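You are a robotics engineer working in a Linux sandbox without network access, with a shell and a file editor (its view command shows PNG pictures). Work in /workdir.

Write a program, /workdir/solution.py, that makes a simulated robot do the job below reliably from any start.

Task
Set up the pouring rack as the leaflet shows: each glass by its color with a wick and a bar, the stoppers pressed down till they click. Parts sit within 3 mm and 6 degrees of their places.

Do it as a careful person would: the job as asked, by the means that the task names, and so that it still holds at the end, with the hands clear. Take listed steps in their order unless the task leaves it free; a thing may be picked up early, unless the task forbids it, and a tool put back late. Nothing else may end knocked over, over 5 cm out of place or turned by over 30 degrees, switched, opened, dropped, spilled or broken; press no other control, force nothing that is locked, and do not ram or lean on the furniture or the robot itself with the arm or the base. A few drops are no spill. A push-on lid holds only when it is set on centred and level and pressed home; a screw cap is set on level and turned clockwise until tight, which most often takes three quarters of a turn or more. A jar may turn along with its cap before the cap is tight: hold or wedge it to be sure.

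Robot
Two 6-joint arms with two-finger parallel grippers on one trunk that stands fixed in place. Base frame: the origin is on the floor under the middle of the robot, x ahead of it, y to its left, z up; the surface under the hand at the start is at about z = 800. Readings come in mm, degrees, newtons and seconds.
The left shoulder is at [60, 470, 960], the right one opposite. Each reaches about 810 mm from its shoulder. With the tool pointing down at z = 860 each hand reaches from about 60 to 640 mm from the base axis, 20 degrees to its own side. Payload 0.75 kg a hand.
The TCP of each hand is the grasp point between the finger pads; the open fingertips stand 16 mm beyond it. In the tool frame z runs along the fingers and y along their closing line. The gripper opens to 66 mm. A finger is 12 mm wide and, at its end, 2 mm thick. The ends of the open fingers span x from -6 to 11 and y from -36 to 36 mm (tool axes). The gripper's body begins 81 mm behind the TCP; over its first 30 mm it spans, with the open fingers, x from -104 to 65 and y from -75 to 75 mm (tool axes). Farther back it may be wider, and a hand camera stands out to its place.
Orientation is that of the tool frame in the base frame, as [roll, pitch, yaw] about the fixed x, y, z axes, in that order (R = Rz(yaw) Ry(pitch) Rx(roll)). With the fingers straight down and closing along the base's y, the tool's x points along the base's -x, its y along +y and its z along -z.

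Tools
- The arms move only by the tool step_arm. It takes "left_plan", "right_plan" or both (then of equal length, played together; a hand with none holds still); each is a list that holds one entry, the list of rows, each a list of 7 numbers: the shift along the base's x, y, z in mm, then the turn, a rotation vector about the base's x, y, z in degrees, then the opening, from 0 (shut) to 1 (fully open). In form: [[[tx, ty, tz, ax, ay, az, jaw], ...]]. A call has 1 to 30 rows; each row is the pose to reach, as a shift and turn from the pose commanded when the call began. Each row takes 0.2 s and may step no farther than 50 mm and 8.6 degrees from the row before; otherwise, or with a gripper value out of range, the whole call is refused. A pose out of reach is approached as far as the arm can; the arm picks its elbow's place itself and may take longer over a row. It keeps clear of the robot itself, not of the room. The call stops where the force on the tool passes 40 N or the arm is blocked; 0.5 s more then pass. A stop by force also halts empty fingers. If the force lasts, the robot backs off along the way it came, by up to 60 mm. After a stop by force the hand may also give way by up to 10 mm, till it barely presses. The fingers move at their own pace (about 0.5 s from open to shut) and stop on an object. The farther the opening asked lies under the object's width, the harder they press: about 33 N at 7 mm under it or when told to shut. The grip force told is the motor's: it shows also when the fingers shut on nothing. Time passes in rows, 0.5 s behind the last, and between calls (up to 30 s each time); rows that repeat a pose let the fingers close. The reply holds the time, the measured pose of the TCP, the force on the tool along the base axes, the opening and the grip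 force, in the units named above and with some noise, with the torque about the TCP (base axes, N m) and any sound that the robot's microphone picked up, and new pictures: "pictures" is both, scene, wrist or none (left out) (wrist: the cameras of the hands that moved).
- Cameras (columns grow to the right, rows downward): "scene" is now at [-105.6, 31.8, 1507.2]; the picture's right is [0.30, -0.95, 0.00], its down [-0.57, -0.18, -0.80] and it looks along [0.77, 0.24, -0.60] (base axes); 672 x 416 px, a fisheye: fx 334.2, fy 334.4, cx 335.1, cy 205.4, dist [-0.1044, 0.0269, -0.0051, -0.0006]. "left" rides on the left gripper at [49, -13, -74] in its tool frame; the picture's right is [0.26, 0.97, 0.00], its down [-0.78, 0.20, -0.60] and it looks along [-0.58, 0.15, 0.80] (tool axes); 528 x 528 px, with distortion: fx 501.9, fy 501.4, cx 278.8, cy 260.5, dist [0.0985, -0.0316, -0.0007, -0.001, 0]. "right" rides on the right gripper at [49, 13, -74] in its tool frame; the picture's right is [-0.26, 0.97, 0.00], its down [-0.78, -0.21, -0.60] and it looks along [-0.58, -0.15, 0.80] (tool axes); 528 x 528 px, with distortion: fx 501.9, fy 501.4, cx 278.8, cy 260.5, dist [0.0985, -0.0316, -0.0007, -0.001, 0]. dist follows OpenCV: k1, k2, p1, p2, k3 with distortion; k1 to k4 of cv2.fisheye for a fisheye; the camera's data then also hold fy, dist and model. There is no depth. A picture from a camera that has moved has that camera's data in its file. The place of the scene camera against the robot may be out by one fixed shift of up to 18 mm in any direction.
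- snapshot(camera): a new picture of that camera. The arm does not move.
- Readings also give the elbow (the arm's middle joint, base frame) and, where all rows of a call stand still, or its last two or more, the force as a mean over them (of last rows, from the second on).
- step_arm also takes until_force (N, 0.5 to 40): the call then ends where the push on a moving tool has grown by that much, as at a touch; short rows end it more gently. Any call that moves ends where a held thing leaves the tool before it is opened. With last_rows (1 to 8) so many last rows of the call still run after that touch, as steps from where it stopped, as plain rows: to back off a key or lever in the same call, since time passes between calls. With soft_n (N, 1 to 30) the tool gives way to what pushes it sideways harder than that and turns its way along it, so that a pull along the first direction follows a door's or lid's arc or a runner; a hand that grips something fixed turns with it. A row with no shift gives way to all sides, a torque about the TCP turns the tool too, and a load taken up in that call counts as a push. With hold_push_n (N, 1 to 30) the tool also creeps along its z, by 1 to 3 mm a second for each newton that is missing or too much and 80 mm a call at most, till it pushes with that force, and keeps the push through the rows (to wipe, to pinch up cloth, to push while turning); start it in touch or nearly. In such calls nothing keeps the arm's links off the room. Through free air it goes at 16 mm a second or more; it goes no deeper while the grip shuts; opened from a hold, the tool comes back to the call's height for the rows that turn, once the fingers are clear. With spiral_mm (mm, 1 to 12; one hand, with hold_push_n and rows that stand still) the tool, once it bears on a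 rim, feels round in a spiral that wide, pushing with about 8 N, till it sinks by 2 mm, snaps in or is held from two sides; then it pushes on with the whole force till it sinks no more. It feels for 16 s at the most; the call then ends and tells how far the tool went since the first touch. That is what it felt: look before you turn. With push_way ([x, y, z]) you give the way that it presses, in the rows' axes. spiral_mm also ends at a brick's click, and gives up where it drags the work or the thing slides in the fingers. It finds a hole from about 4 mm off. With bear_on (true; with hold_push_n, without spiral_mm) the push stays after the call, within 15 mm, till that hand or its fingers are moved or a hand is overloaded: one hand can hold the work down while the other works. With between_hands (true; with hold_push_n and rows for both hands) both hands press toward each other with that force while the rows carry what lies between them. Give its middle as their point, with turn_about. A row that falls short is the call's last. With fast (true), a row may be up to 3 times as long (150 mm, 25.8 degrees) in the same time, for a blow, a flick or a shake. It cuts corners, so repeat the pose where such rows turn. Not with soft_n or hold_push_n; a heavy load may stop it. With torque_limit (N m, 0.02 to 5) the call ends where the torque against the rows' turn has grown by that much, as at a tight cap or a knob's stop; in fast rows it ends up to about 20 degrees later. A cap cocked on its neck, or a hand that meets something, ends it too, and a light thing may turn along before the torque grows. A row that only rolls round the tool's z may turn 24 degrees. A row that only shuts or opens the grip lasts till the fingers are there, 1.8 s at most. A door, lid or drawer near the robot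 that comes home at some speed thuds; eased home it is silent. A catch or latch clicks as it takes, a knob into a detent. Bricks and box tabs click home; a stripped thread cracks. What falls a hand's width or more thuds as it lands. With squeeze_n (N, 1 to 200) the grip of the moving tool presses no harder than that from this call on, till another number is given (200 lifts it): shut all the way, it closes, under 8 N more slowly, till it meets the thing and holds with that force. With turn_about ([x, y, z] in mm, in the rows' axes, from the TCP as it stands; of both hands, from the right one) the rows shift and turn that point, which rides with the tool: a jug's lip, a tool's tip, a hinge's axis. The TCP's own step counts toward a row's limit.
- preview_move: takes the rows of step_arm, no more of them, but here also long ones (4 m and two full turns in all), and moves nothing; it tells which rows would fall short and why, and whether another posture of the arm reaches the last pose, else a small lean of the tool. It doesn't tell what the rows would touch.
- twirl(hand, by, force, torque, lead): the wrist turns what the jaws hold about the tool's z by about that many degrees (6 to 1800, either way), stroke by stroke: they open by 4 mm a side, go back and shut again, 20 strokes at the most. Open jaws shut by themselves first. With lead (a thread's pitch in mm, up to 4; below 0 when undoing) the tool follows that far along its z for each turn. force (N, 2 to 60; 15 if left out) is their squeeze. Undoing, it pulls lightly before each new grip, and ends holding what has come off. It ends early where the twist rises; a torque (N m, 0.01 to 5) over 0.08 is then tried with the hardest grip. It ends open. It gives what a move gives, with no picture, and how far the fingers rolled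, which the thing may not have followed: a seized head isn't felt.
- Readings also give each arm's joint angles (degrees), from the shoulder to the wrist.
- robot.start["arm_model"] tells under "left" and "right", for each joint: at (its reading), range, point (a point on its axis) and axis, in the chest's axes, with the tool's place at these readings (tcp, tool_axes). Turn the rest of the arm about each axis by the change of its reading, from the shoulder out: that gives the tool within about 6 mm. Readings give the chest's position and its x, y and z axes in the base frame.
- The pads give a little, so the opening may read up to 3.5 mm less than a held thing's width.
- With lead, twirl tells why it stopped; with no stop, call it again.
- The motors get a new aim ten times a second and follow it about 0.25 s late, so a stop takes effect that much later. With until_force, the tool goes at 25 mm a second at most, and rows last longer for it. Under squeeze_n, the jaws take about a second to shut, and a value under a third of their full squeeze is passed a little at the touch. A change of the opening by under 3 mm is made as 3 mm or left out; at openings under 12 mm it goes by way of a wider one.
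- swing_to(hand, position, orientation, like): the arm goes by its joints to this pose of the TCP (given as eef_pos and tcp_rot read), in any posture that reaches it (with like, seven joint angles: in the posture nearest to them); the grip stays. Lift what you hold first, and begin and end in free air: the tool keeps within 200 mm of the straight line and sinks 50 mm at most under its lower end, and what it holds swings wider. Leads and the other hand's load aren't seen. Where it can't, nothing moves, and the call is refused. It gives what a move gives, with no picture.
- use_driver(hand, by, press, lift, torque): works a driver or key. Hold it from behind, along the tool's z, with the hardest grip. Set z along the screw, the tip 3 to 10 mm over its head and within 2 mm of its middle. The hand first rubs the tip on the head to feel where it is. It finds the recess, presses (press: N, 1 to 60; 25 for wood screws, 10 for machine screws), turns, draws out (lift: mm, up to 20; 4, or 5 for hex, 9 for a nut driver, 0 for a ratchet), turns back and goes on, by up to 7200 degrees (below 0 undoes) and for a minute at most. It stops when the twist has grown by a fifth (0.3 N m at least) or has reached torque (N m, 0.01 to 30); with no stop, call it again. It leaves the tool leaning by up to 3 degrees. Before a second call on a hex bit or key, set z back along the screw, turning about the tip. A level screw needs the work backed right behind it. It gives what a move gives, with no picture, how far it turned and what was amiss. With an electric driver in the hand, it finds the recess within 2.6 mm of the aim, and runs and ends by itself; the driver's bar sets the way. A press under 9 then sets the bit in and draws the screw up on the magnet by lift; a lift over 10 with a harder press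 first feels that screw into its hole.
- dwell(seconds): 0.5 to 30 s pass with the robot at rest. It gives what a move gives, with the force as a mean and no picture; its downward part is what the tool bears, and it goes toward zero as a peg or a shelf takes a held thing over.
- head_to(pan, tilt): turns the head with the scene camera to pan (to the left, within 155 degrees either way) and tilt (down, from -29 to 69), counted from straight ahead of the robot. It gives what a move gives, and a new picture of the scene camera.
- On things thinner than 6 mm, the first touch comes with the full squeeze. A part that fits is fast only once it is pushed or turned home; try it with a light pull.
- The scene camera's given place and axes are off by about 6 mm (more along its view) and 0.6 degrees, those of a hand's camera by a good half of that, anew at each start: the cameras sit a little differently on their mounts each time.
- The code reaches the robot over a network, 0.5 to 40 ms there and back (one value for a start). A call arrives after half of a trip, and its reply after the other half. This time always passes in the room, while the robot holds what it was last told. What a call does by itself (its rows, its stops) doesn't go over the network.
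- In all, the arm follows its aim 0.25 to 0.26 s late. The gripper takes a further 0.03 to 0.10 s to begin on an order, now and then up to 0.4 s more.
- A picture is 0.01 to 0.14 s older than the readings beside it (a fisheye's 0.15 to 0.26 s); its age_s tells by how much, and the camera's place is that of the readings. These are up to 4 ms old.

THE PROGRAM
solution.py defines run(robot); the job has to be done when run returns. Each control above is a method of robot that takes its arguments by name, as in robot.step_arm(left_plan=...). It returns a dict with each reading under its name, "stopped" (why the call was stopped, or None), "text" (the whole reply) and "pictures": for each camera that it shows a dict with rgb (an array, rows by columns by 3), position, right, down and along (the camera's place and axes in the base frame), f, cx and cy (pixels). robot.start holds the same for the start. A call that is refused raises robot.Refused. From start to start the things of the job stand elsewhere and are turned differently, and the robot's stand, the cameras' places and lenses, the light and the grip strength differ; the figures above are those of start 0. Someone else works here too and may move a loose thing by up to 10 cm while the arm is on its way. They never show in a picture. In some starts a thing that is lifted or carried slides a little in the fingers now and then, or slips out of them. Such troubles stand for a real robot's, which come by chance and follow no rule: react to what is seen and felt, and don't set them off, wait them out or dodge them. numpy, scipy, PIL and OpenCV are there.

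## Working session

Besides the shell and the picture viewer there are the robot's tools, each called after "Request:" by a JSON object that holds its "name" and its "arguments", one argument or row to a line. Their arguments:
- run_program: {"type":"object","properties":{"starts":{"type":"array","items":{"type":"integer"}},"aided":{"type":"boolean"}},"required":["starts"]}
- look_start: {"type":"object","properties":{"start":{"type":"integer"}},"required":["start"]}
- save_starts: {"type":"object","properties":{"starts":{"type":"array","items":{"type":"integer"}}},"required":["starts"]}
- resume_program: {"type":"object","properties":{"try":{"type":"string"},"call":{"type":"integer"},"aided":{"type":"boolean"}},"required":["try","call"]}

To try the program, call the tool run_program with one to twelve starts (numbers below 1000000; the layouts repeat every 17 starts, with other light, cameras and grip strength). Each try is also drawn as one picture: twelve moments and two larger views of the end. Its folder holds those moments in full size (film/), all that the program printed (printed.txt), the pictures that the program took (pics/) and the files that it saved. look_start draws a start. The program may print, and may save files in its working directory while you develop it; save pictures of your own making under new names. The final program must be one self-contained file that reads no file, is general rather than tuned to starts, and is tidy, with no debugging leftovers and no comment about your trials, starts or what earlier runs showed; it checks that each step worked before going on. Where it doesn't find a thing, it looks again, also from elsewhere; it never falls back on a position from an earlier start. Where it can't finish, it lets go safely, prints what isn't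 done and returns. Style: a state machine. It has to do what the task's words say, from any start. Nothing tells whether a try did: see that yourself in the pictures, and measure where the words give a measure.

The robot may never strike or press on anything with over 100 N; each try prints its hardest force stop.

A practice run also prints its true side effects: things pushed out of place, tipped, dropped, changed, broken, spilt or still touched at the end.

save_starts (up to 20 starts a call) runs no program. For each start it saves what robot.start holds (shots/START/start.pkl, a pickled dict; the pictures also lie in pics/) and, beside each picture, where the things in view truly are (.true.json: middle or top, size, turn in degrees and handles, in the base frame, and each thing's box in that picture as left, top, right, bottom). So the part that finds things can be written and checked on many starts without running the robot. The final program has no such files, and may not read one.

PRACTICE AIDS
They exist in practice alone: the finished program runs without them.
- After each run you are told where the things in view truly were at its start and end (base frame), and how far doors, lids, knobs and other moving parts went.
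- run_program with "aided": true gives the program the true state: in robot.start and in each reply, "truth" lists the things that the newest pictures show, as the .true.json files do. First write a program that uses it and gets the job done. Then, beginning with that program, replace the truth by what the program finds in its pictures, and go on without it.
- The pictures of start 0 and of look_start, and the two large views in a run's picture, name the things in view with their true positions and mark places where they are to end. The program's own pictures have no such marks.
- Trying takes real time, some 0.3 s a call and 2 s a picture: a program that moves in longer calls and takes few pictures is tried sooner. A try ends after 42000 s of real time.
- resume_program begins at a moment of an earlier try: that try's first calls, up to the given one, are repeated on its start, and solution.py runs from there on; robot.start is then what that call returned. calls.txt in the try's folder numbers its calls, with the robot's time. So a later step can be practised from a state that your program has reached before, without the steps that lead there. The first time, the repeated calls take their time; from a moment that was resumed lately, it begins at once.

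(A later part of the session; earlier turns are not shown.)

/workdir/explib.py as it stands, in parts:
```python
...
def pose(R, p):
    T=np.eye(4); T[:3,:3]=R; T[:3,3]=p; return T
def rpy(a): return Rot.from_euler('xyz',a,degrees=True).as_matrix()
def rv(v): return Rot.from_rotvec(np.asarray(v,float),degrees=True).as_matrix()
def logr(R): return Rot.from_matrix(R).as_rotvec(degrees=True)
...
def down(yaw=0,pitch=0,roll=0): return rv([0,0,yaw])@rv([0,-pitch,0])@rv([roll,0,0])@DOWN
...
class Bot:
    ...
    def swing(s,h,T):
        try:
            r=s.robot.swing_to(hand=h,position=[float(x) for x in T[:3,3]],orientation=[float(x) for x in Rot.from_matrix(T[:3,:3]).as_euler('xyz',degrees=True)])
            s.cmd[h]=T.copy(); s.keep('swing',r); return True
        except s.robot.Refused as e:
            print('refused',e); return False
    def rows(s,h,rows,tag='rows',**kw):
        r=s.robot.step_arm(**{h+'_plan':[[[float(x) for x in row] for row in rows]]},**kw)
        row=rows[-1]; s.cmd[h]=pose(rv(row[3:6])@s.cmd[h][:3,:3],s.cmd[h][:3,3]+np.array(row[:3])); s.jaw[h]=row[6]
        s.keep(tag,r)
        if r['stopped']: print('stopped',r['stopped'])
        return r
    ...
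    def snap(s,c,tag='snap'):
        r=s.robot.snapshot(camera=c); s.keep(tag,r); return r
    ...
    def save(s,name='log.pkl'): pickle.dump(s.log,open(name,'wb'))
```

```bash
cd /workdir; ls runs/004_start0; cat > mont.py <<'EOF'
import sys,glob
from PIL import Image, ImageDraw
def mont(fs,out,cols=3,rot=True,size=None):
    ims=[Image.open(f).convert('RGB') for f in fs]
    ims=[i.rotate(180) if rot and i.size[0]==i.size[1] else i for i in ims]
    if size: ims=[i.resize((size,int(size*i.size[1]/i.size[0]))) for i in ims]
    w=max(i.size[0] for i in ims);h=max(i.size[1] for i in ims)
    im=Image.new('RGB',(w*cols,h*((len(ims)+cols-1)//cols)))
    for k,(i,f) in enumerate(zip(ims,fs)):
        ImageDraw.Draw(i).text((4,4),f.split('/')[-1],fill=(255,255,0))
        im.paste(i,((k%cols)*w,(k//cols)*h))
    im.save(out)
if __name__=='__main__':
    mont(sys.argv[3:],sys.argv[1],int(sys.argv[2]))
EOF
ls runs/004_start0/pics/*.png; python3 mont.py tmp/a.png 3 $(ls runs/004_start0/pics/*.png | grep -v 000_ | head -6);  python3 mont.py tmp/b.png 3 $(ls runs/004_start0/pics/*.png | grep -v 000_ | tail -n +7)
python3 - <<'EOF'
import pickle,numpy as np,glob
from explib import *
f=glob.glob('runs/004_start0/**/log.pkl',recursive=True); print(f)
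L=pickle.load(open(f[0],'rb'))
np.set_printoptions(suppress=True,linewidth=200)
for tag,r,c in L[2:72]:
    print(tag,c['right'][:3,3],np.round(np.array(r['right_eef_pos'])-[380,0,930],1),r['right_tcp_rot'])
EOF
```

```text
calls.txt
film
film.png
log.pkl
pics
printed.txt
solution.py
runs/004_start0/pics/000_left.png
runs/004_start0/pics/000_right.png
runs/004_start0/pics/000_scene.png
runs/004_start0/pics/124_right.png
runs/004_start0/pics/129_right.png
runs/004_start0/pics/133_right.png
runs/004_start0/pics/138_right.png
runs/004_start0/pics/142_right.png
runs/004_start0/pics/148_left.png
runs/004_start0/pics/152_left.png
runs/004_start0/pics/157_left.png
runs/004_start0/pics/161_left.png
runs/004_start0/pics/166_left.png
['runs/004_start0/log.pkl']
swing [380.   0. 930.] [ -4.4  -2.1 -10.6] [-178.5, -1.0, -180.0]
rows [381.   0. 930.] [ -3.1  -0.2 -11.3] [-178.8, -0.8, -179.9]
rows [382.   0. 930.] [ -2.6  -0.7 -11.2] [-178.8, -0.8, -179.9]
rows [383.   0. 930.] [ -1.2  -1.  -11. ] [-178.7, -0.9, -179.9]
rows [384.   0. 930.] [ -0.9  -1.4 -10.5] [-178.7, -0.9, -179.9]
rows [385.   0. 930.] [ 0.2 -0.3 -9.9] [-178.8, -0.9, -179.9]
rows [386.   0. 930.] [  1.4  -0.5 -10.6] [-178.8, -0.8, -179.9]
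rows [387.   0. 930.] [  1.7  -0.7 -10.6] [-178.8, -0.8, -179.9]
rows [388.   0. 930.] [  3.1  -0.7 -10.1] [-178.8, -0.8, -179.9]
rows [389.   0. 930.] [  3.5  -0.8 -10.2] [-178.8, -0.8, -179.9]
rows [390.   0. 930.] [  5.   -0.8 -10.9] [-178.8, -0.8, -179.9]
rows [389.   0. 930.] [  5.1  -0.7 -10.6] [-178.8, -0.8, -179.9]
rows [388.   0. 930.] [  5.2  -0.8 -10.7] [-178.8, -0.8, -179.9]
rows [387.   0. 930.] [  5.3  -0.6 -10.8] [-178.9, -0.8, -179.9]
rows [386.   0. 930.] [  5.3  -0.7 -10.9] [-178.9, -0.8, -179.9]
rows [385.   0. 930.] [  4.2  -2.3 -17.9] [-178.3, -1.2, -179.9]
rows [384.   0. 930.] [  4.1  -2.4 -18. ] [-178.3, -1.2, -179.9]
rows [383.   0. 930.] [  3.5  -3.2 -21.1] [-178.0, -1.4, -179.9]
rows [382.   0. 930.] [  3.1  -3.  -21.1] [-178.0, -1.4, -179.9]
rows [381.   0. 930.] [  1.7  -3.1 -23.6] [-177.8, -1.5, -179.9]
rows [380.   0. 930.] [  1.4  -3.2 -24.7] [-177.8, -1.5, -179.9]
rows [379.   0. 930.] [ -0.2  -3.4 -24. ] [-177.8, -1.5, -179.9]
rows [378.   0. 930.] [ -1.4  -3.3 -23.3] [-177.8, -1.5, -179.9]
rows [377.   0. 930.] [ -1.6  -3.3 -23.3] [-177.8, -1.5, -179.9]
rows [376.   0. 930.] [ -3.2  -3.9 -24.1] [-177.8, -1.5, -179.9]
rows [375.   0. 930.] [ -4.7  -3.3 -23.4] [-177.8, -1.5, -179.9]
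rows [374.   0. 930.] [ -4.9  -3.2 -23.3] [-177.8, -1.5, -179.9]
rows [375.   0. 930.] [ -4.9  -3.2 -23.2] [-177.8, -1.5, -179.9]
rows [376.   0. 930.] [ -5.   -3.1 -23.1] [-177.8, -1.5, -179.9]
rows [377.   0. 930.] [ -4.9  -3.1 -21.2] [-177.8, -1.5, -179.9]
rows [378.   0. 930.] [ -4.3  -2.1 -17.9] [-178.1, -1.3, -179.9]
rows [379.   0. 930.] [ -3.6  -0.6 -15. ] [-178.4, -1.0, -179.9]
rows [380.   0. 930.] [ -3.5  -0.6 -14.9] [-178.4, -1.0, -179.9]
rows [380.   1. 930.] [ -3.   -0.4 -11.6] [-178.6, -0.9, -179.9]
rows [380.   2. 930.] [ -2.7  -0.  -10.8] [-178.7, -0.8, -179.9]
rows [380.   3. 930.] [ -2.2   0.6 -10.5] [-178.7, -0.8, -179.9]
rows [380.   4. 930.] [ -2.2   0.7 -11. ] [-178.7, -0.8, -179.9]
rows [380.   5. 930.] [ -1.8   1.6 -10.3] [-178.7, -0.8, -179.9]
rows [380.   6. 930.] [ -0.9   3.  -11.1] [-178.8, -0.8, -179.9]
rows [380.   7. 930.] [ -0.6   3.5 -11.1] [-178.7, -0.8, -179.9]
rows [380.   8. 930.] [ -0.1   4.6 -10.7] [-178.7, -0.8, -179.9]
rows [380.   9. 930.] [  0.1   5.3 -10.3] [-178.7, -0.8, -179.9]
rows [380.  10. 930.] [  0.3   5.8 -11.2] [-178.7, -0.8, -179.9]
rows [380.   9. 930.] [  0.1   6.1 -11.3] [-178.8, -0.8, -179.9]
rows [380.   8. 930.] [  0.    6.3 -12.5] [-178.7, -0.8, -179.9]
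rows [380.   7. 930.] [ -0.7   5.1 -17. ] [-178.3, -1.1, -179.9]
rows [380.   6. 930.] [ -1.5   3.8 -22.2] [-177.9, -1.4, -179.9]
rows [380.   5. 930.] [ -2.3   2.8 -24.1] [-177.8, -1.4, -179.9]
rows [380.   4. 930.] [ -1.8   3.  -23.4] [-177.9, -1.4, -179.9]
rows [380.   3. 930.] [ -3.1   1.3 -23.5] [-177.7, -1.5, -179.9]
rows [380.   2. 930.] [ -3.7   0.5 -23.6] [-177.7, -1.5, -179.9]
rows [380.   1. 930.] [ -3.8   0.2 -23.7] [-177.7, -1.5, -179.9]
rows [380.   0. 930.] [ -4.1  -0.5 -23.2] [-177.8, -1.4, -179.9]
rows [380.  -1. 930.] [ -4.1  -1.4 -23.9] [-177.8, -1.4, -179.9]
rows [380.  -2. 930.] [ -4.3  -2.4 -23.5] [-177.8, -1.5, -179.9]
rows [380.  -3. 930.] [ -3.5  -3.1 -23.5] [-177.8, -1.5, -179.9]
rows [380.  -4. 930.] [ -4.2  -4.3 -23.6] [-177.8, -1.5, -179.9]
rows [380.  -5. 930.] [ -4.7  -5.2 -23.5] [-177.8, -1.4, -179.9]
rows [380.  -6. 930.] [ -4.5  -6.3 -23.9] [-177.8, -1.4, -179.9]
rows [380.  -5. 930.] [ -4.6  -7.1 -23.9] [-177.7, -1.5, -179.9]
rows [380.  -4. 930.] [ -4.1  -5.7 -18.7] [-178.0, -1.3, -179.9]
rows [380.  -3. 930.] [ -3.4  -5.1 -16.2] [-178.2, -1.2, -179.9]
rows [380.  -2. 930.] [ -2.2  -3.5 -11. ] [-178.7, -0.8, -179.9]
rows [380.  -1. 930.] [ -1.8  -2.8 -10.4] [-178.8, -0.8, -179.9]
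rows [380.   0. 930.] [ -1.8  -2.6 -10. ] [-178.8, -0.8, -179.9]
rows [380.   0. 931.] [ -1.8  -2.6 -10. ] [-178.8, -0.8, -179.9]
rows [380.   0. 932.] [-1.5 -2.4 -8.3] [-178.8, -0.8, -179.9]
rows [380.   0. 933.] [-1.4 -2.3 -7.9] [-178.7, -0.8, -179.9]
rows [380.   0. 934.] [-1.4 -2.4 -8. ] [-178.7, -0.8, -179.9]
rows [380.   0. 935.] [-1.9 -3.  -7.9] [-178.5, -0.9, -179.9]
```

View /workdir/tmp/a.png

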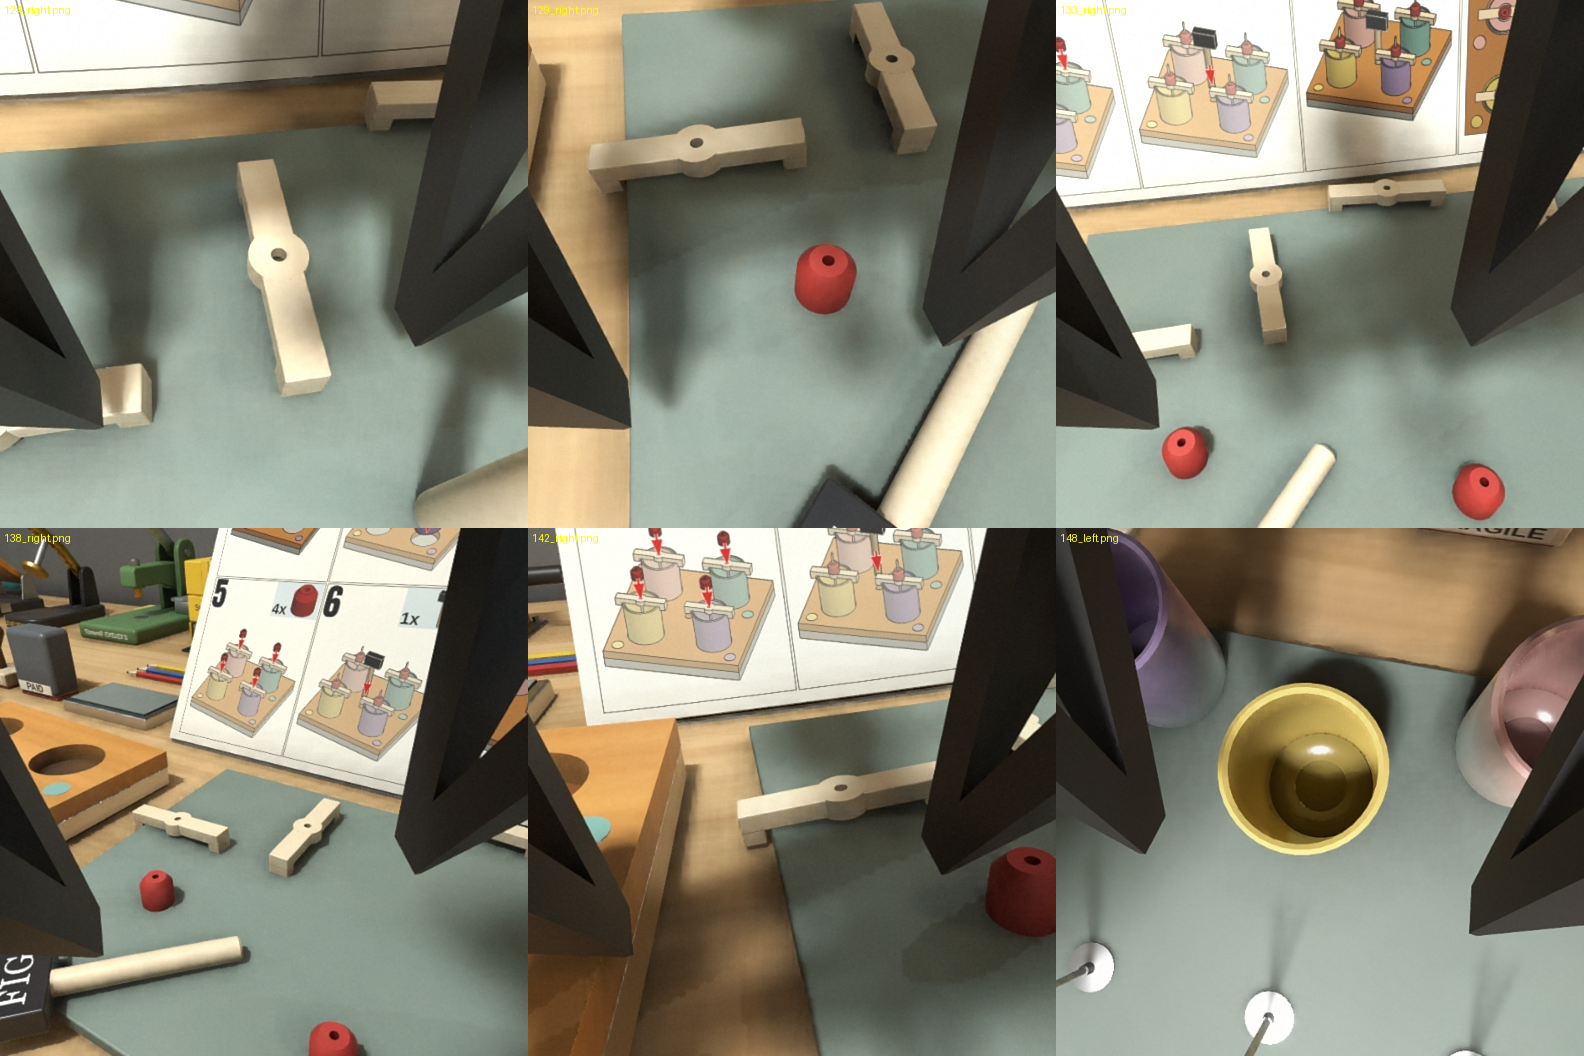

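View /workdir/tmp/b.png

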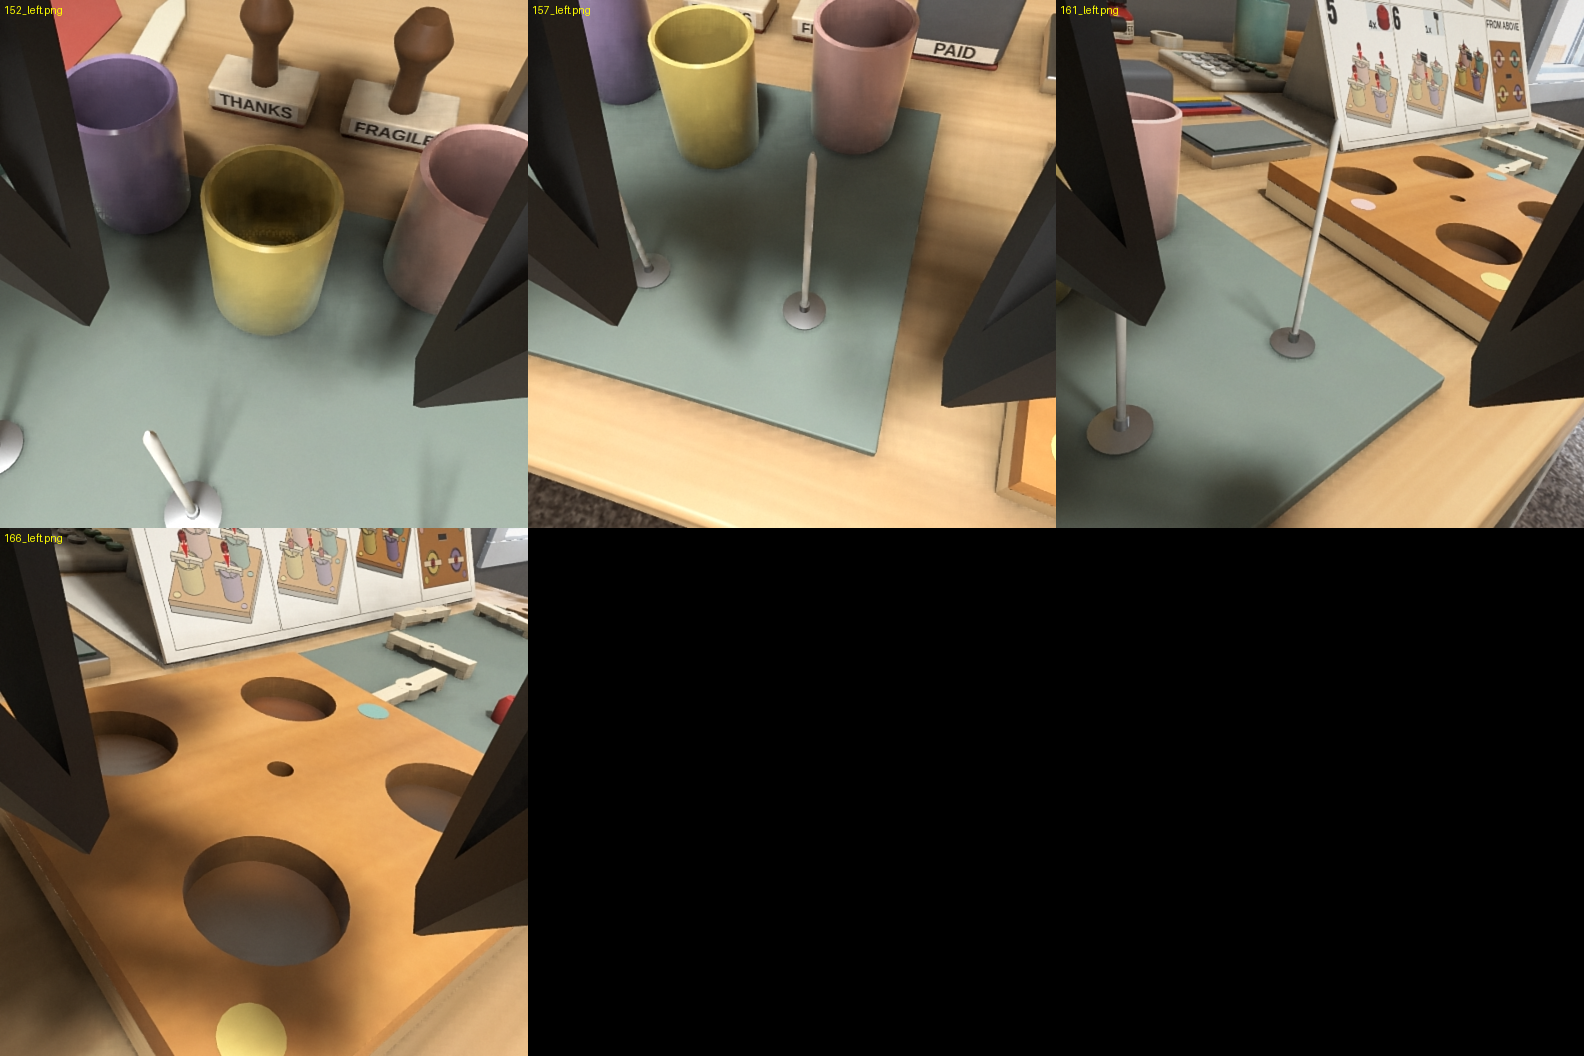

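```bash
cd /workdir; cat > kin.py <<'EOF'
from explib import *
J=[0,1,3,4,5,6]
class Kin:
    def __init__(s,m,chest):
        s.q0=np.array(m['at'])[J]; s.p=np.array(m['point'])[J]+chest; s.a=np.array(m['axis'])[J]; s.a/=np.linalg.norm(s.a,axis=1)[:,None]
        u,_,vt=np.linalg.svd(np.array(m['tool_axes']).T)
        s.T0=pose(u@vt,np.array(m['tcp'])+chest)
    def fk(s,q,jac=False):
        T=np.eye(4); A=[];P=[]
        for i in range(6):
            A.append(T[:3,:3]@s.a[i]); P.append(T[:3,:3]@s.p[i]+T[:3,3])
            R=rv(s.a[i]*(q[i]-s.q0[i])); T=T@pose(R,s.p[i]-R@s.p[i])
        T=T@s.T0
        if jac:
            A=np.array(A);P=np.array(P)
            return T,np.r_[np.cross(A,T[:3,3]-P).T*np.pi/180,A.T]
        return T
    def ik(s,T,q):
        q=np.array(q,float)
        for i in range(20):
            F,Jm=s.fk(q,True); e=np.r_[T[:3,3]-F[:3,3],logr(T[:3,:3]@F[:3,:3].T)]
            q+=np.linalg.solve(Jm,e)
            if np.abs(e).max()<1e-5:break
        return q
EOF
python3 - <<'EOF'
from kin import *
np.set_printoptions(suppress=True,linewidth=200,precision=2)
L=pickle.load(open('runs/004_start0/log.pkl','rb'))
st=L[0][1]
K=Kin(st['arm_model']['right'],np.array([0,0,960.]))
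for tag,r,c in L[2:100]:
    qr=np.array(r['right_joint angles'])[J]
    T=pose(rpy(r['right_tcp_rot']),r['right_eef_pos'])
    q=K.ik(T,qr); qc=K.ik(c['right'],qr)
    print(c['right'][:3,3]-[380,0,930],qc[[0,1,2,4,5]],q[[0,1,2,4,5]],(q-qc),np.abs(q-qr).max().round(2))
print(K.fk(q,True)[1])
EOF
```

```text
[0. 0. 0.] [55.74 50.66 34.43 94.94 55.7 ] [56.   51.27 35.33 95.24 55.94] [ 0.25  0.61  0.9  -0.01  0.3   0.24] 0.07
[1. 0. 0.] [55.66 50.93 33.91 95.18 55.62] [55.99 51.74 34.56 95.18 55.84] [ 0.33  0.8   0.65 -0.01 -0.01  0.23] 0.07
[2. 0. 0.] [55.58 51.21 33.39 95.43 55.53] [55.92 51.68 34.66 95.14 55.77] [ 0.35  0.47  1.27 -0.01 -0.29  0.24] 0.16
[3. 0. 0.] [55.49 51.49 32.85 95.69 55.45] [55.78 52.17 33.67 95.77 55.63] [0.29 0.68 0.83 0.01 0.08 0.18] 0.13
[4. 0. 0.] [55.41 51.78 32.29 95.96 55.37] [55.73 52.11 33.7  95.81 55.58] [ 0.32  0.33  1.4   0.01 -0.15  0.21] 0.1
[5. 0. 0.] [55.33 52.08 31.72 96.23 55.29] [55.69 52.76 32.34 96.44 55.54] [0.36 0.68 0.61 0.06 0.21 0.26] 0.36
[6. 0. 0.] [55.25 52.39 31.13 96.51 55.2 ] [55.6  52.89 32.21 96.37 55.45] [ 0.36  0.5   1.08 -0.02 -0.14  0.25] 0.13
[7. 0. 0.] [55.16 52.71 30.53 96.8  55.12] [55.57 52.89 32.21 96.37 55.42] [ 0.41  0.19  1.68 -0.02 -0.43  0.29] 0.13
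[8. 0. 0.] [55.08 53.03 29.9  97.1  55.04] [55.45 53.34 31.26 96.88 55.3 ] [ 0.37  0.31  1.36 -0.02 -0.23  0.26] 0.12
[9. 0. 0.] [55.   53.37 29.25 97.42 54.96] [55.42 53.41 31.13 96.93 55.26] [ 0.42  0.04  1.89 -0.03 -0.49  0.3 ] 0.07
[10.  0.  0.] [54.92 53.72 28.57 97.74 54.88] [55.29 53.85 30.43 97.2  55.14] [ 0.37  0.13  1.86 -0.03 -0.55  0.26] 0.13
[9. 0. 0.] [55.   53.37 29.25 97.42 54.96] [55.29 53.95 30.18 97.34 55.14] [ 0.29  0.58  0.94 -0.03 -0.07  0.18] 0.06
[8. 0. 0.] [55.08 53.03 29.9  97.1  55.04] [55.28 53.93 30.24 97.31 55.12] [ 0.19  0.9   0.34 -0.03  0.2   0.08] 0.06
[7. 0. 0.] [55.16 52.71 30.53 96.8  55.12] [55.26 53.89 30.34 97.17 55.11] [ 0.1   1.18 -0.19  0.03  0.37 -0.01] 0.07
[6. 0. 0.] [55.25 52.39 31.13 96.51 55.2 ] [55.25 53.83 30.46 97.1  55.11] [ 0.01  1.44 -0.67  0.03  0.59 -0.1 ] 0.07
[5. 0. 0.] [55.33 52.08 31.72 96.23 55.29] [55.26 53.81 31.87 96.44 55.1 ] [-0.07  1.72  0.15  0.01  0.21 -0.19] 0.14
[4. 0. 0.] [55.41 51.78 32.29 95.96 55.37] [55.26 53.73 32.04 96.35 55.1 ] [-0.15  1.94 -0.26  0.01  0.39 -0.27] 0.06
[3. 0. 0.] [55.49 51.49 32.85 95.69 55.45] [55.27 53.75 32.6  96.12 55.1 ] [-0.23  2.26 -0.25  0.01  0.43 -0.35] 0.3
[2. 0. 0.] [55.58 51.21 33.39 95.43 55.53] [55.31 53.72 32.66 96.09 55.14] [-0.27  2.51 -0.72  0.01  0.66 -0.39] 0.24
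[1. 0. 0.] [55.66 50.93 33.91 95.18 55.62] [55.43 53.59 33.39 95.71 55.26] [-0.23  2.65 -0.52 -0.02  0.53 -0.36] 0.11
[0. 0. 0.] [55.74 50.66 34.43 94.94 55.7 ] [55.45 53.44 33.89 95.36 55.28] [-0.29  2.77 -0.53 -0.02  0.42 -0.42] 0.09
[-1.  0.  0.] [55.83 50.4  34.93 94.7  55.78] [55.57 52.94 34.71 95.04 55.4 ] [-0.26  2.54 -0.22 -0.01  0.34 -0.39] 0.14
[-2.  0.  0.] [55.91 50.14 35.42 94.47 55.87] [55.67 52.68 35.09 94.93 55.5 ] [-0.24  2.53 -0.33 -0.01  0.46 -0.36] 0.21
[-3.  0.  0.] [55.99 49.89 35.9  94.24 55.95] [55.69 52.63 35.19 94.88 55.52] [-0.3   2.73 -0.71 -0.01  0.64 -0.43] 0.18
[-4.  0.  0.] [56.08 49.64 36.37 94.02 56.03] [55.79 51.99 36.56 94.15 55.62] [-0.29  2.34  0.19 -0.    0.13 -0.42] 0.16
[-5.  0.  0.] [56.16 49.4  36.83 93.8  56.12] [55.95 51.84 36.7  94.15 55.77] [-0.21  2.44 -0.13  0.01  0.35 -0.34] 0.06
[-6.  0.  0.] [56.25 49.16 37.28 93.59 56.2 ] [55.97 51.83 36.7  94.16 55.8 ] [-0.28  2.67 -0.58  0.01  0.57 -0.4 ] 0.06
[-5.  0.  0.] [56.16 49.4  36.83 93.8  56.12] [55.97 51.83 36.68 94.18 55.8 ] [-0.19  2.43 -0.15  0.01  0.38 -0.32] 0.08
[-4.  0.  0.] [56.08 49.64 36.37 94.02 56.03] [55.98 51.85 36.64 94.21 55.81] [-0.09  2.2   0.27  0.01  0.19 -0.22] 0.11
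[-3.  0.  0.] [55.99 49.89 35.9  94.24 55.95] [55.97 51.9  36.18 94.62 55.8 ] [-0.02  2.01  0.28  0.01  0.38 -0.15] 0.04
[-2.  0.  0.] [55.91 50.14 35.42 94.47 55.87] [55.98 51.91 35.5  94.92 55.82] [ 0.07  1.77  0.08  0.01  0.45 -0.05] 0.12
[-1.  0.  0.] [55.83 50.4  34.93 94.7  55.78] [56.03 52.07 34.64 95.21 55.87] [ 0.21  1.67 -0.29 -0.07  0.5   0.09] 0.26
[0. 0. 0.] [55.74 50.66 34.43 94.94 55.7 ] [56.03 52.1  34.57 95.25 55.86] [ 0.28  1.43  0.14 -0.07  0.31  0.16] 0.33
[0. 1. 0.] [55.8  51.06 33.67 95.3  55.76] [55.98 52.04 34.04 95.61 55.83] [ 0.19  0.98  0.37 -0.04  0.32  0.07] 0.11
[0. 2. 0.] [55.86 51.47 32.89 95.67 55.81] [55.99 52.08 33.82 95.66 55.83] [ 0.14  0.6   0.93 -0.07 -0.01  0.02] 0.04
[0. 3. 0.] [55.91 51.9  32.07 96.06 55.87] [55.98 52.47 33.   96.08 55.83] [ 0.07  0.57  0.93 -0.07  0.02 -0.04] 0.1
[0. 4. 0.] [55.97 52.34 31.23 96.46 55.93] [55.99 52.5  33.05 96.01 55.83] [ 0.02  0.15  1.83 -0.07 -0.46 -0.09] 0.15
[0. 5. 0.] [56.02 52.8  30.34 96.89 55.98] [56.01 53.02 31.9  96.63 55.85] [-0.02  0.22  1.56 -0.07 -0.26 -0.13] 0.2
[0. 6. 0.] [56.08 53.28 29.41 97.33 56.04] [55.99 53.73 30.7  97.05 55.84] [-0.09  0.45  1.28 -0.01 -0.29 -0.2 ] 0.07
[0. 7. 0.] [56.14 53.79 28.44 97.81 56.09] [56.01 54.23 29.74 97.59 55.85] [-0.12  0.44  1.3  -0.07 -0.21 -0.24] 0.14
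[0. 8. 0.] [56.19 54.33 27.4  98.31 56.15] [56.03 54.98 28.2  98.38 55.87] [-0.16  0.66  0.8  -0.07  0.07 -0.28] 0.4
[0. 9. 0.] [56.25 54.9  26.29 98.85 56.21] [56.06 55.47 27.18 98.91 55.9 ] [-0.19  0.57  0.89 -0.07  0.07 -0.31] 0.22
[ 0. 10.  0.] [56.3  55.51 25.09 99.43 56.26] [56.07 55.75 26.8  99.   55.91] [-0.24  0.24  1.71 -0.07 -0.43 -0.35] 0.1
[0. 9. 0.] [56.25 54.9  26.29 98.85 56.21] [56.08 55.64 27.04 98.8  55.93] [-0.17  0.74  0.75 -0.01 -0.05 -0.28] 0.34
[0. 8. 0.] [56.19 54.33 27.4  98.31 56.15] [56.12 55.81 26.95 98.8  55.96] [-0.07  1.48 -0.45 -0.06  0.5  -0.19] 0.15
[0. 7. 0.] [56.14 53.79 28.44 97.81 56.09] [56.1  55.68 28.06 98.31 55.94] [-0.03  1.89 -0.37 -0.04  0.51 -0.16] 0.14
[0. 6. 0.] [56.08 53.28 29.41 97.33 56.04] [56.09 55.49 29.44 97.62 55.92] [ 0.01  2.21  0.03 -0.02  0.29 -0.12] 0.04
[0. 5. 0.] [56.02 52.8  30.34 96.89 55.98] [56.12 54.84 31.07 96.72 55.94] [ 0.09  2.04  0.73 -0.07 -0.16 -0.04] 0.17
[0. 4. 0.] [55.97 52.34 31.23 96.46 55.93] [56.07 54.96 30.71 96.89 55.9 ] [ 0.1   2.62 -0.51 -0.02  0.42 -0.03] 0.19
[0. 3. 0.] [55.91 51.9  32.07 96.06 55.87] [56.09 54.21 32.17 96.39 55.91] [ 0.18  2.32  0.1  -0.04  0.33  0.04] 0.13
[0. 2. 0.] [55.86 51.47 32.89 95.67 55.81] [56.1  53.7  33.18 95.89 55.92] [ 0.24  2.23  0.3  -0.04  0.22  0.11] 0.12
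[0. 1. 0.] [55.8  51.06 33.67 95.3  55.76] [56.09 53.55 33.5  95.73 55.91] [ 0.29  2.48 -0.17 -0.04  0.43  0.15] 0.2
[0. 0. 0.] [55.74 50.66 34.43 94.94 55.7 ] [56.08 52.96 34.52 95.16 55.91] [ 0.34  2.3   0.09 -0.07  0.22  0.21] 0.06
[ 0. -1.  0.] [55.69 50.28 35.16 94.59 55.64] [56.03 52.6  35.34 94.69 55.86] [ 0.35  2.32  0.18 -0.07  0.1   0.22] 0.06
[ 0. -2.  0.] [55.63 49.9  35.87 94.26 55.58] [55.96 52.27 35.9  94.52 55.79] [0.34 2.37 0.03 0.01 0.26 0.21] 0.1
[ 0. -3.  0.] [55.57 49.54 36.56 93.93 55.53] [55.86 52.21 36.02 94.47 55.69] [ 0.29  2.67 -0.55  0.    0.54  0.16] 0.04
[ 0. -4.  0.] [55.51 49.18 37.23 93.61 55.47] [55.85 51.61 37.19 93.9  55.68] [ 0.33  2.42 -0.04  0.    0.28  0.21] 0.05
[ 0. -5.  0.] [55.46 48.84 37.89 93.31 55.41] [55.87 51.09 38.15 93.4  55.69] [ 0.41  2.26  0.26 -0.08  0.09  0.28] 0.05
[ 0. -6.  0.] [55.4  48.5  38.53 93.01 55.35] [55.79 50.77 38.85 93.02 55.62] [ 0.39  2.27  0.32 -0.08  0.02  0.26] 0.05
[ 0. -5.  0.] [55.46 48.84 37.89 93.31 55.41] [55.74 50.67 39.03 93.07 55.57] [ 0.29  1.83  1.14 -0.06 -0.23  0.16] 0.13
[ 0. -4.  0.] [55.51 49.18 37.23 93.61 55.47] [55.78 50.78 37.82 93.81 55.61] [ 0.27  1.59  0.59 -0.05  0.2   0.14] 0.02
[ 0. -3.  0.] [55.57 49.54 36.56 93.93 55.53] [55.75 50.86 37.19 94.15 55.58] [ 0.17  1.32  0.62 -0.03  0.22  0.05] 0.15
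[ 0. -2.  0.] [55.63 49.9  35.87 94.26 55.58] [55.75 50.86 36.18 94.52 55.6 ] [ 0.12  0.95  0.31 -0.07  0.26  0.01] 0.05
[ 0. -1.  0.] [55.69 50.28 35.16 94.59 55.64] [55.74 51.1  35.59 94.77 55.59] [ 0.05  0.83  0.43 -0.02  0.18 -0.06] 0.06
[0. 0. 0.] [55.74 50.66 34.43 94.94 55.7 ] [55.75 51.19 35.35 94.93 55.6 ] [ 0.01  0.53  0.93 -0.02 -0.01 -0.1 ] 0.07
[0. 0. 1.] [55.74 50.71 34.16 95.17 55.7 ] [55.75 51.19 35.35 94.93 55.6 ] [ 0.01  0.48  1.2  -0.02 -0.24 -0.1 ] 0.07
[0. 0. 2.] [55.74 50.75 33.88 95.4  55.7 ] [55.74 51.4  34.64 95.44 55.58] [-0.01  0.65  0.76 -0.02  0.04 -0.11] 0.06
[0. 0. 3.] [55.74 50.8  33.6  95.63 55.7 ] [55.75 51.61 34.15 95.79 55.6 ] [ 0.01  0.82  0.55 -0.07  0.16 -0.1 ] 0.09
[0. 0. 4.] [55.74 50.85 33.31 95.87 55.7 ] [55.75 51.57 34.25 95.74 55.59] [ 0.01  0.72  0.94 -0.07 -0.13 -0.11] 0.05
[0. 0. 5.] [55.74 50.9  33.02 96.11 55.7 ] [55.77 51.57 34.24 95.97 55.6 ] [ 0.02  0.67  1.21 -0.1  -0.14 -0.1 ] 0.07
[0. 0. 6.] [55.74 50.95 32.73 96.35 55.7 ] [55.76 51.82 33.25 96.48 55.6 ] [ 0.01  0.87  0.52 -0.07  0.13 -0.1 ] 0.15
[0. 0. 7.] [55.74 51.01 32.42 96.6  55.7 ] [55.76 51.76 33.35 96.44 55.6 ] [ 0.02  0.75  0.93 -0.07 -0.15 -0.1 ] 0.06
[0. 0. 8.] [55.74 51.07 32.12 96.84 55.7 ] [55.74 51.84 32.72 96.92 55.59] [ 0.    0.77  0.6  -0.02  0.07 -0.11] 0.12
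[0. 0. 9.] [55.74 51.14 31.8  97.09 55.7 ] [55.77 51.92 32.4  97.23 55.61] [ 0.03  0.79  0.6  -0.07  0.14 -0.09] 0.04
[ 0.  0. 10.] [55.74 51.2  31.48 97.35 55.7 ] [55.77 51.92 32.4  97.23 55.61] [ 0.03  0.72  0.92 -0.07 -0.12 -0.09] 0.04
[0. 0. 9.] [55.74 51.14 31.8  97.09 55.7 ] [55.78 51.97 32.32 97.27 55.62] [ 0.04  0.83  0.52 -0.07  0.17 -0.08] 0.08
[0. 0. 8.] [55.74 51.07 32.12 96.84 55.7 ] [55.78 51.93 32.41 97.08 55.62] [ 0.04  0.86  0.3  -0.1   0.23 -0.08] 0.08
[0. 0. 7.] [55.74 51.01 32.42 96.6  55.7 ] [55.79 51.89 32.5  97.03 55.63] [ 0.05  0.88  0.07 -0.1   0.43 -0.07] 0.1
[0. 0. 6.] [55.74 50.95 32.73 96.35 55.7 ] [55.78 51.86 33.1  96.46 55.62] [ 0.04  0.91  0.37 -0.1   0.11 -0.08] 0.06
[0. 0. 5.] [55.74 50.9  33.02 96.11 55.7 ] [55.74 51.9  33.13 96.45 55.59] [ 0.    1.    0.1  -0.02  0.34 -0.11] 0.07
[0. 0. 4.] [55.74 50.85 33.31 95.87 55.7 ] [55.79 51.96 33.36 96.11 55.63] [ 0.05  1.11  0.04 -0.1   0.23 -0.07] 0.14
[0. 0. 3.] [55.74 50.8  33.6  95.63 55.7 ] [55.76 51.9  33.49 95.94 55.61] [ 0.02  1.11 -0.11 -0.04  0.3  -0.09] 0.11
[0. 0. 2.] [55.74 50.75 33.88 95.4  55.7 ] [55.76 51.87 33.71 95.76 55.61] [ 0.02  1.12 -0.17 -0.04  0.36 -0.09] 0.06
[0. 0. 1.] [55.74 50.71 34.16 95.17 55.7 ] [55.77 51.74 33.97 95.48 55.62] [ 0.03  1.03 -0.18 -0.07  0.31 -0.08] 0.27
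[0. 0. 0.] [55.74 50.66 34.43 94.94 55.7 ] [55.77 51.92 33.74 95.53 55.61] [ 0.02  1.26 -0.68 -0.07  0.59 -0.09] 0.13
[ 0.  0. -1.] [55.74 50.63 34.69 94.71 55.7 ] [55.77 51.93 34.1  95.31 55.62] [ 0.03  1.3  -0.6  -0.04  0.6  -0.08] 0.2
[ 0.  0. -2.] [55.74 50.59 34.96 94.49 55.7 ] [55.78 51.8  34.36 95.04 55.63] [ 0.04  1.21 -0.59 -0.07  0.55 -0.07] 0.1
[ 0.  0. -3.] [55.74 50.55 35.22 94.26 55.7 ] [55.77 51.78 34.52 94.81 55.62] [ 0.03  1.23 -0.69 -0.01  0.54 -0.08] 0.12
[ 0.  0. -4.] [55.74 50.52 35.47 94.04 55.7 ] [55.75 51.82 35.31 94.34 55.59] [ 0.    1.3  -0.16 -0.02  0.29 -0.1 ] 0.09
[ 0.  0. -5.] [55.74 50.49 35.72 93.82 55.7 ] [55.79 51.96 35.23 94.37 55.64] [ 0.05  1.47 -0.49 -0.07  0.55 -0.06] 0.37
[ 0.  0. -6.] [55.74 50.46 35.97 93.61 55.7 ] [55.78 51.85 35.76 93.94 55.63] [ 0.04  1.39 -0.2  -0.07  0.34 -0.07] 0.14
[ 0.  0. -5.] [55.74 50.49 35.72 93.82 55.7 ] [55.79 51.77 35.94 94.07 55.63] [ 0.05  1.28  0.22 -0.1   0.25 -0.07] 0.07
[ 0.  0. -4.] [55.74 50.52 35.47 94.04 55.7 ] [55.8  51.75 35.98 94.05 55.64] [ 0.06  1.23  0.52 -0.1   0.01 -0.06] 0.08
[ 0.  0. -3.] [55.74 50.55 35.22 94.26 55.7 ] [55.78 51.76 35.95 94.2  55.62] [ 0.04  1.21  0.74 -0.08 -0.06 -0.08] 0.05
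[ 0.  0. -2.] [55.74 50.59 34.96 94.49 55.7 ] [55.79 51.78 35.79 94.49 55.63] [ 0.05  1.19  0.83 -0.05 -0.   -0.07] 0.11
[ 0.  0. -1.] [55.74 50.63 34.69 94.71 55.7 ] [55.76 51.95 35.17 94.93 55.6 ] [ 0.02  1.33  0.48 -0.05  0.22 -0.1 ] 0.23
[0. 0. 0.] [55.74 50.66 34.43 94.94 55.7 ] [55.78 51.92 35.22 95.   55.61] [ 0.04  1.26  0.79 -0.11  0.06 -0.08] 0.18
[0. 0. 0.] [55.74 50.66 34.43 94.94 55.7 ] [55.76 51.86 35.25 94.94 55.6 ] [ 0.02  1.2   0.82 -0.05  0.   -0.1 ] 0.05
[[-8.15 -0.45 -1.81 -2.87 -1.96  0.  ]
 [ 5.55 -0.67 -2.66  1.95 -2.88  0.  ]
 [ 0.   -9.86 -5.1  -0.    0.13 -0.  ]
 [ 0.   -0.83 -0.83  0.56 -0.83 -0.02]
 [ 0.    0.56  0.56  0.83  0.56 -0.03]
 [ 1.    0.    0.    0.05 -0.   -1.  ]]
```

```bash
cd /workdir
cat > exp.py <<'EOF'
def run(robot):
    b=Bot(robot); rng=np.random.default_rng(1)
    K={h:Kin(robot.start['arm_model'][h],np.array([0,0,960.])) for h in b.cmd}
    rack=[t for t in robot.start['truth'] if t['name']=='pouring rack'][0] if isinstance(robot.start['truth'],list) else None
    print(type(robot.start['truth']), rack)
    c=np.array([430,-30,828.])
    park={'left':pose(down(),[230,400,1100]),'right':pose(down(),[230,-400,1100])}
    def q_of(h): return np.array(b.r[h+'_joint angles'])[J]
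    def moveq(h,q1):
        q0=K[h].ik(b.cmd[h],q_of(h)); 
        n=1
        while True:
            Ts=[K[h].fk(q0+(q1-q0)*i/n) for i in range(n+1)]
            if all(np.linalg.norm(a[:3,3]-c_[:3,3])<45 and np.linalg.norm(logr(a[:3,:3]@c_[:3,:3].T))<8 for a,c_ in zip(Ts,Ts[1:])): break
            n+=1
        Ts=Ts[1:]
        while Ts:
            C=b.cmd[h]; part=Ts[:15]; Ts=Ts[15:]
            b.rows(h,[list(T[:3,3]-C[:3,3])+list(logr(T[:3,:3]@C[:3,:3].T))+[1] for T in part])
    for h in b.cmd: b.swing(h,park[h])
    print(robot.preview_move(left_plan=[[[0,0,0,0,0,0,1],[900,0,0,0,0,0,1]]]))
    for h,sg in (('right',1),('left',-1)):
        n=0
        while n<30:
            R=down(sg*rng.uniform(-10,110),rng.uniform(-15,25),rng.uniform(-15,15))
            Rc=R@b.X[h][:3,:3]
            T=pose(Rc,c+np.r_[rng.uniform(-25,25,2),0]-rng.uniform(200,330)*Rc[:,2])@np.linalg.inv(b.X[h])
            if T[2,3]<935: continue
            try: q=K[h].ik(T,[45,20,70,0,80,0])
            except Exception: continue
            if not(np.abs(K[h].fk(q)-T).max()<.01 and 28<q[2]<130 and abs(q[3])<80 and 25<q[4]<120 and abs(q[5])<150 and abs(q[1])<65): continue
            moveq(h,q); b.snap(h,'cal'); n+=1
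            if n==12:
                for j in range(6):
                    for s in (1,-1):
                        d=np.zeros(6); d[j]=s*4
                        moveq(h,q+d); moveq(h,q); b.snap(h,'lash')
        b.swing(h,park[h])
    # look at the grippers
    b.swing('left',pose(down(-90,60),[330,200,1080]))
    for yaw,pitch in ((0,0),(45,0),(90,0),(135,0),(90,60),(180,0)):
        b.swing('right',pose(down(yaw,pitch),[330,-60,1060])); b.snap('left','grip')
    b.save()
EOF
(cat explib.py; tail -n +2 kin.py; cat exp.py) > solution.py
```

```text
(no output)
```

Request:
{"name": "run_program", "arguments": {
  "starts": [15],
  "aided": true
}}

```text
start 15: the program ran to its end; ended at 169 s after 210 calls; force stops 0; side effects: none; picture: runs/005_start15/film.png
truly, at the start (base frame, mm): pouring rack middle [430.0, -30.0, 814.0], turned -90.0 degrees; pink votive glass middle [492.0, 130.0, 841.0], turned -155.0 degrees; votive wick middle [361.0, 388.0, 857.0], turned -90.0 degrees; wick bar middle [482.0, -170.0, 811.0], turned 144.0 degrees; teal votive glass middle [456.0, 389.0, 841.0], turned -90.0 degrees; votive wick middle [362.0, 310.0, 857.0], turned -90.0 degrees; wick bar middle [475.0, -255.0, 814.0], turned 0.0 degrees; yellow votive glass middle [509.0, 239.0, 841.0], turned 6.0 degrees; votive wick middle [363.0, 232.0, 857.0], turned -90.0 degrees; wick bar middle [509.0, -323.0, 814.0], turned -149.0 degrees; purple votive glass middle [430.0, 263.0, 841.0], turned 2.0 degrees; votive wick middle [363.0, 154.0, 857.0], turned -90.0 degrees; wick bar middle [475.0, -375.0, 814.0], turned 0.0 degrees; scent marker middle [409.0, -182.0, 857.0], turned -36.0 degrees; wick stopper middle [402.0, -230.0, 815.0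], turned -67.0 degrees; wick stopper middle [317.0, -333.0, 807.0], turned -90.0 degrees
truly, at the end (base frame, mm): pouring rack middle [430.0, -30.0, 814.0], turned -90.0 degrees; pink votive glass middle [492.0, 130.0, 841.0], turned -155.0 degrees; votive wick middle [361.0, 388.0, 857.0], turned -90.0 degrees; wick bar middle [482.0, -170.0, 811.0], turned 144.0 degrees; teal votive glass middle [456.0, 389.0, 841.0], turned -90.0 degrees; votive wick middle [362.0, 310.0, 857.0], turned -90.0 degrees; wick bar middle [475.0, -255.0, 814.0], turned 0.0 degrees; yellow votive glass middle [509.0, 239.0, 841.0], turned 6.0 degrees; votive wick middle [363.0, 232.0, 857.0], turned -90.0 degrees; wick bar middle [509.0, -323.0, 814.0], turned -149.0 degrees; purple votive glass middle [430.0, 263.0, 841.0], turned 2.0 degrees; votive wick middle [363.0, 154.0, 857.0], turned -90.0 degrees; wick bar middle [475.0, -375.0, 814.0], turned 0.0 degrees; scent marker middle [409.0, -182.0, 857.0], turned -36.0 degrees; wick stopper middle [402.0, -230.0, 815.0], turned -67.0 degrees; wick stopper middle [317.0, -333.0, 807.0], turned -90.0 degrees
re reaches the last pose from here)', 'left hand would fall short': 'row 2 (row 2: the arm is stretched; short by 572.0 mm and 0.0 degrees; no clear posture reaches the last pose from here)', 'truth': [{'name': 'pouring rack', 'centre': [430.0, -30.0, 814.0], 'size': [190.0, 190.0, 28.0], 'yaw': -90.0, 'tilt': 0, 'foot_top_z': [800.0, 828.0]}, {'name': 'pink votive glass', 'centre': [492.0, 130.0, 841.0], 'size': [50.0, 50.0, 65.0], 'yaw': -155.0, 'tilt': 0, 'foot_top_z': [808.0, 873.0]}, {'name': 'votive wick', 'centre': [361.0, 388.0, 857.0], 'size': [20.0, 20.0, 99.0], 'yaw': -90.0, 'tilt': 0, 'foot_top_z': [808.0, 907.0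]}, {'name': 'wick bar', 'centre': [482.0, -170.0, 811.0], 'size': [68.0, 16.0, 12.0], 'yaw': 144.0, 'tilt': 12, 'foot_top_z': [800.0, 823.0]}, {'name': 'teal votive glass', 'centre': [456.0, 389.0, 841.0], 'size': [50.0, 50.0, 65.0], 'yaw': -90.0, 'tilt': 0, 'foot_top_z': [808.0, 873.0]}, {'name': 'votive wick', 'centre': [362.0, 310.0, 857.0], 'size': [20.0, 20.0, 99.0], 'yaw': -90.0, 'tilt': 0, 'foot_top_z': [808.0, 907.0]}, {'name': 'wick bar', 'centre': [475.0, -255.0, 814.0], 'size': [68.0, 16.0, 12.0], 'yaw': 0.0, 'tilt': 0, 'foot_top_z': [808.0, 820.0]}, {'name': 'yellow votive glass', 'centre': [509.0, 239.0, 841.0], 'size': [50.0, 50.0, 65.0], 'yaw': 6.0, 'tilt': 0, 'foot_top_z': [808.0, 873.0]}, {'name': 'votive wick', 'centre': [363.0, 232.0, 857.0], 'size': [20.0, 20.0, 99.0], 'yaw': -90.0, 'tilt': 0, 'foot_top_z': [808.0, 907.0]}, {'name': 'wick bar', 'centre': [509.0, -323.0, 814.0], 'size': [68.0, 16.0, 12.0], 'yaw': -149.0, 'tilt': 0, 'foot_top_z': [808.0, 820.0]}, {'name': 'purple votive glass', 'centre': [430.0, 263.0, 841.0], 'size': [50.0, 50.0, 65.0], 'yaw': 2.0, 'tilt': 0, 'foot_top_z': [808.0, 873.0]}, {'name': 'votive wick', 'centre': [363.0, 154.0, 857.0], 'size': [20.0, 20.0, 99.0], 'yaw': -90.0, 'tilt': 0, 'foot_top_z': [808.0, 907.0]}, {'name': 'wick bar', 'centre': [475.0, -375.0, 814.0], 'size': [68.0, 16.0, 12.0], 'yaw': 0.0, 'tilt': 0, 'foot_top_z': [808.0, 820.0]}, {'name': 'scent marker', 'centre': [409.0, -182.0, 857.0], 'size': [34.0, 12.0, 99.0], 'yaw': -36.0, 'tilt': 0, 'foot_top_z': [808.0, 907.0]}, {'name': 'wick stopper', 'centre': [402.0, -230.0, 815.0], 'size': [16.0, 16.0, 15.0], 'yaw': -67.0, 'tilt': 0, 'foot_top_z': [808.0, 823.0]}, {'name': 'wick stopper', 'centre': [317.0, -333.0, 807.0], 'size': [16.0, 16.0, 15.0], 'yaw':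 -90.0, 'tilt': 90, 'foot_top_z': [797.0, 818.0]}], 'pictures': {}}
```

```bash
cd /workdir; python3 mont.py tmp/a.png 3 $(ls runs/005_start15/pics/*.png | tail -6); python3 -c "
import glob,mont
fs=sorted(glob.glob('runs/005_start15/pics/*t.png'))[2:-6]
mont.mont(fs[::4],'tmp/b.png',7,size=220)"
```

```text
(no output)
```

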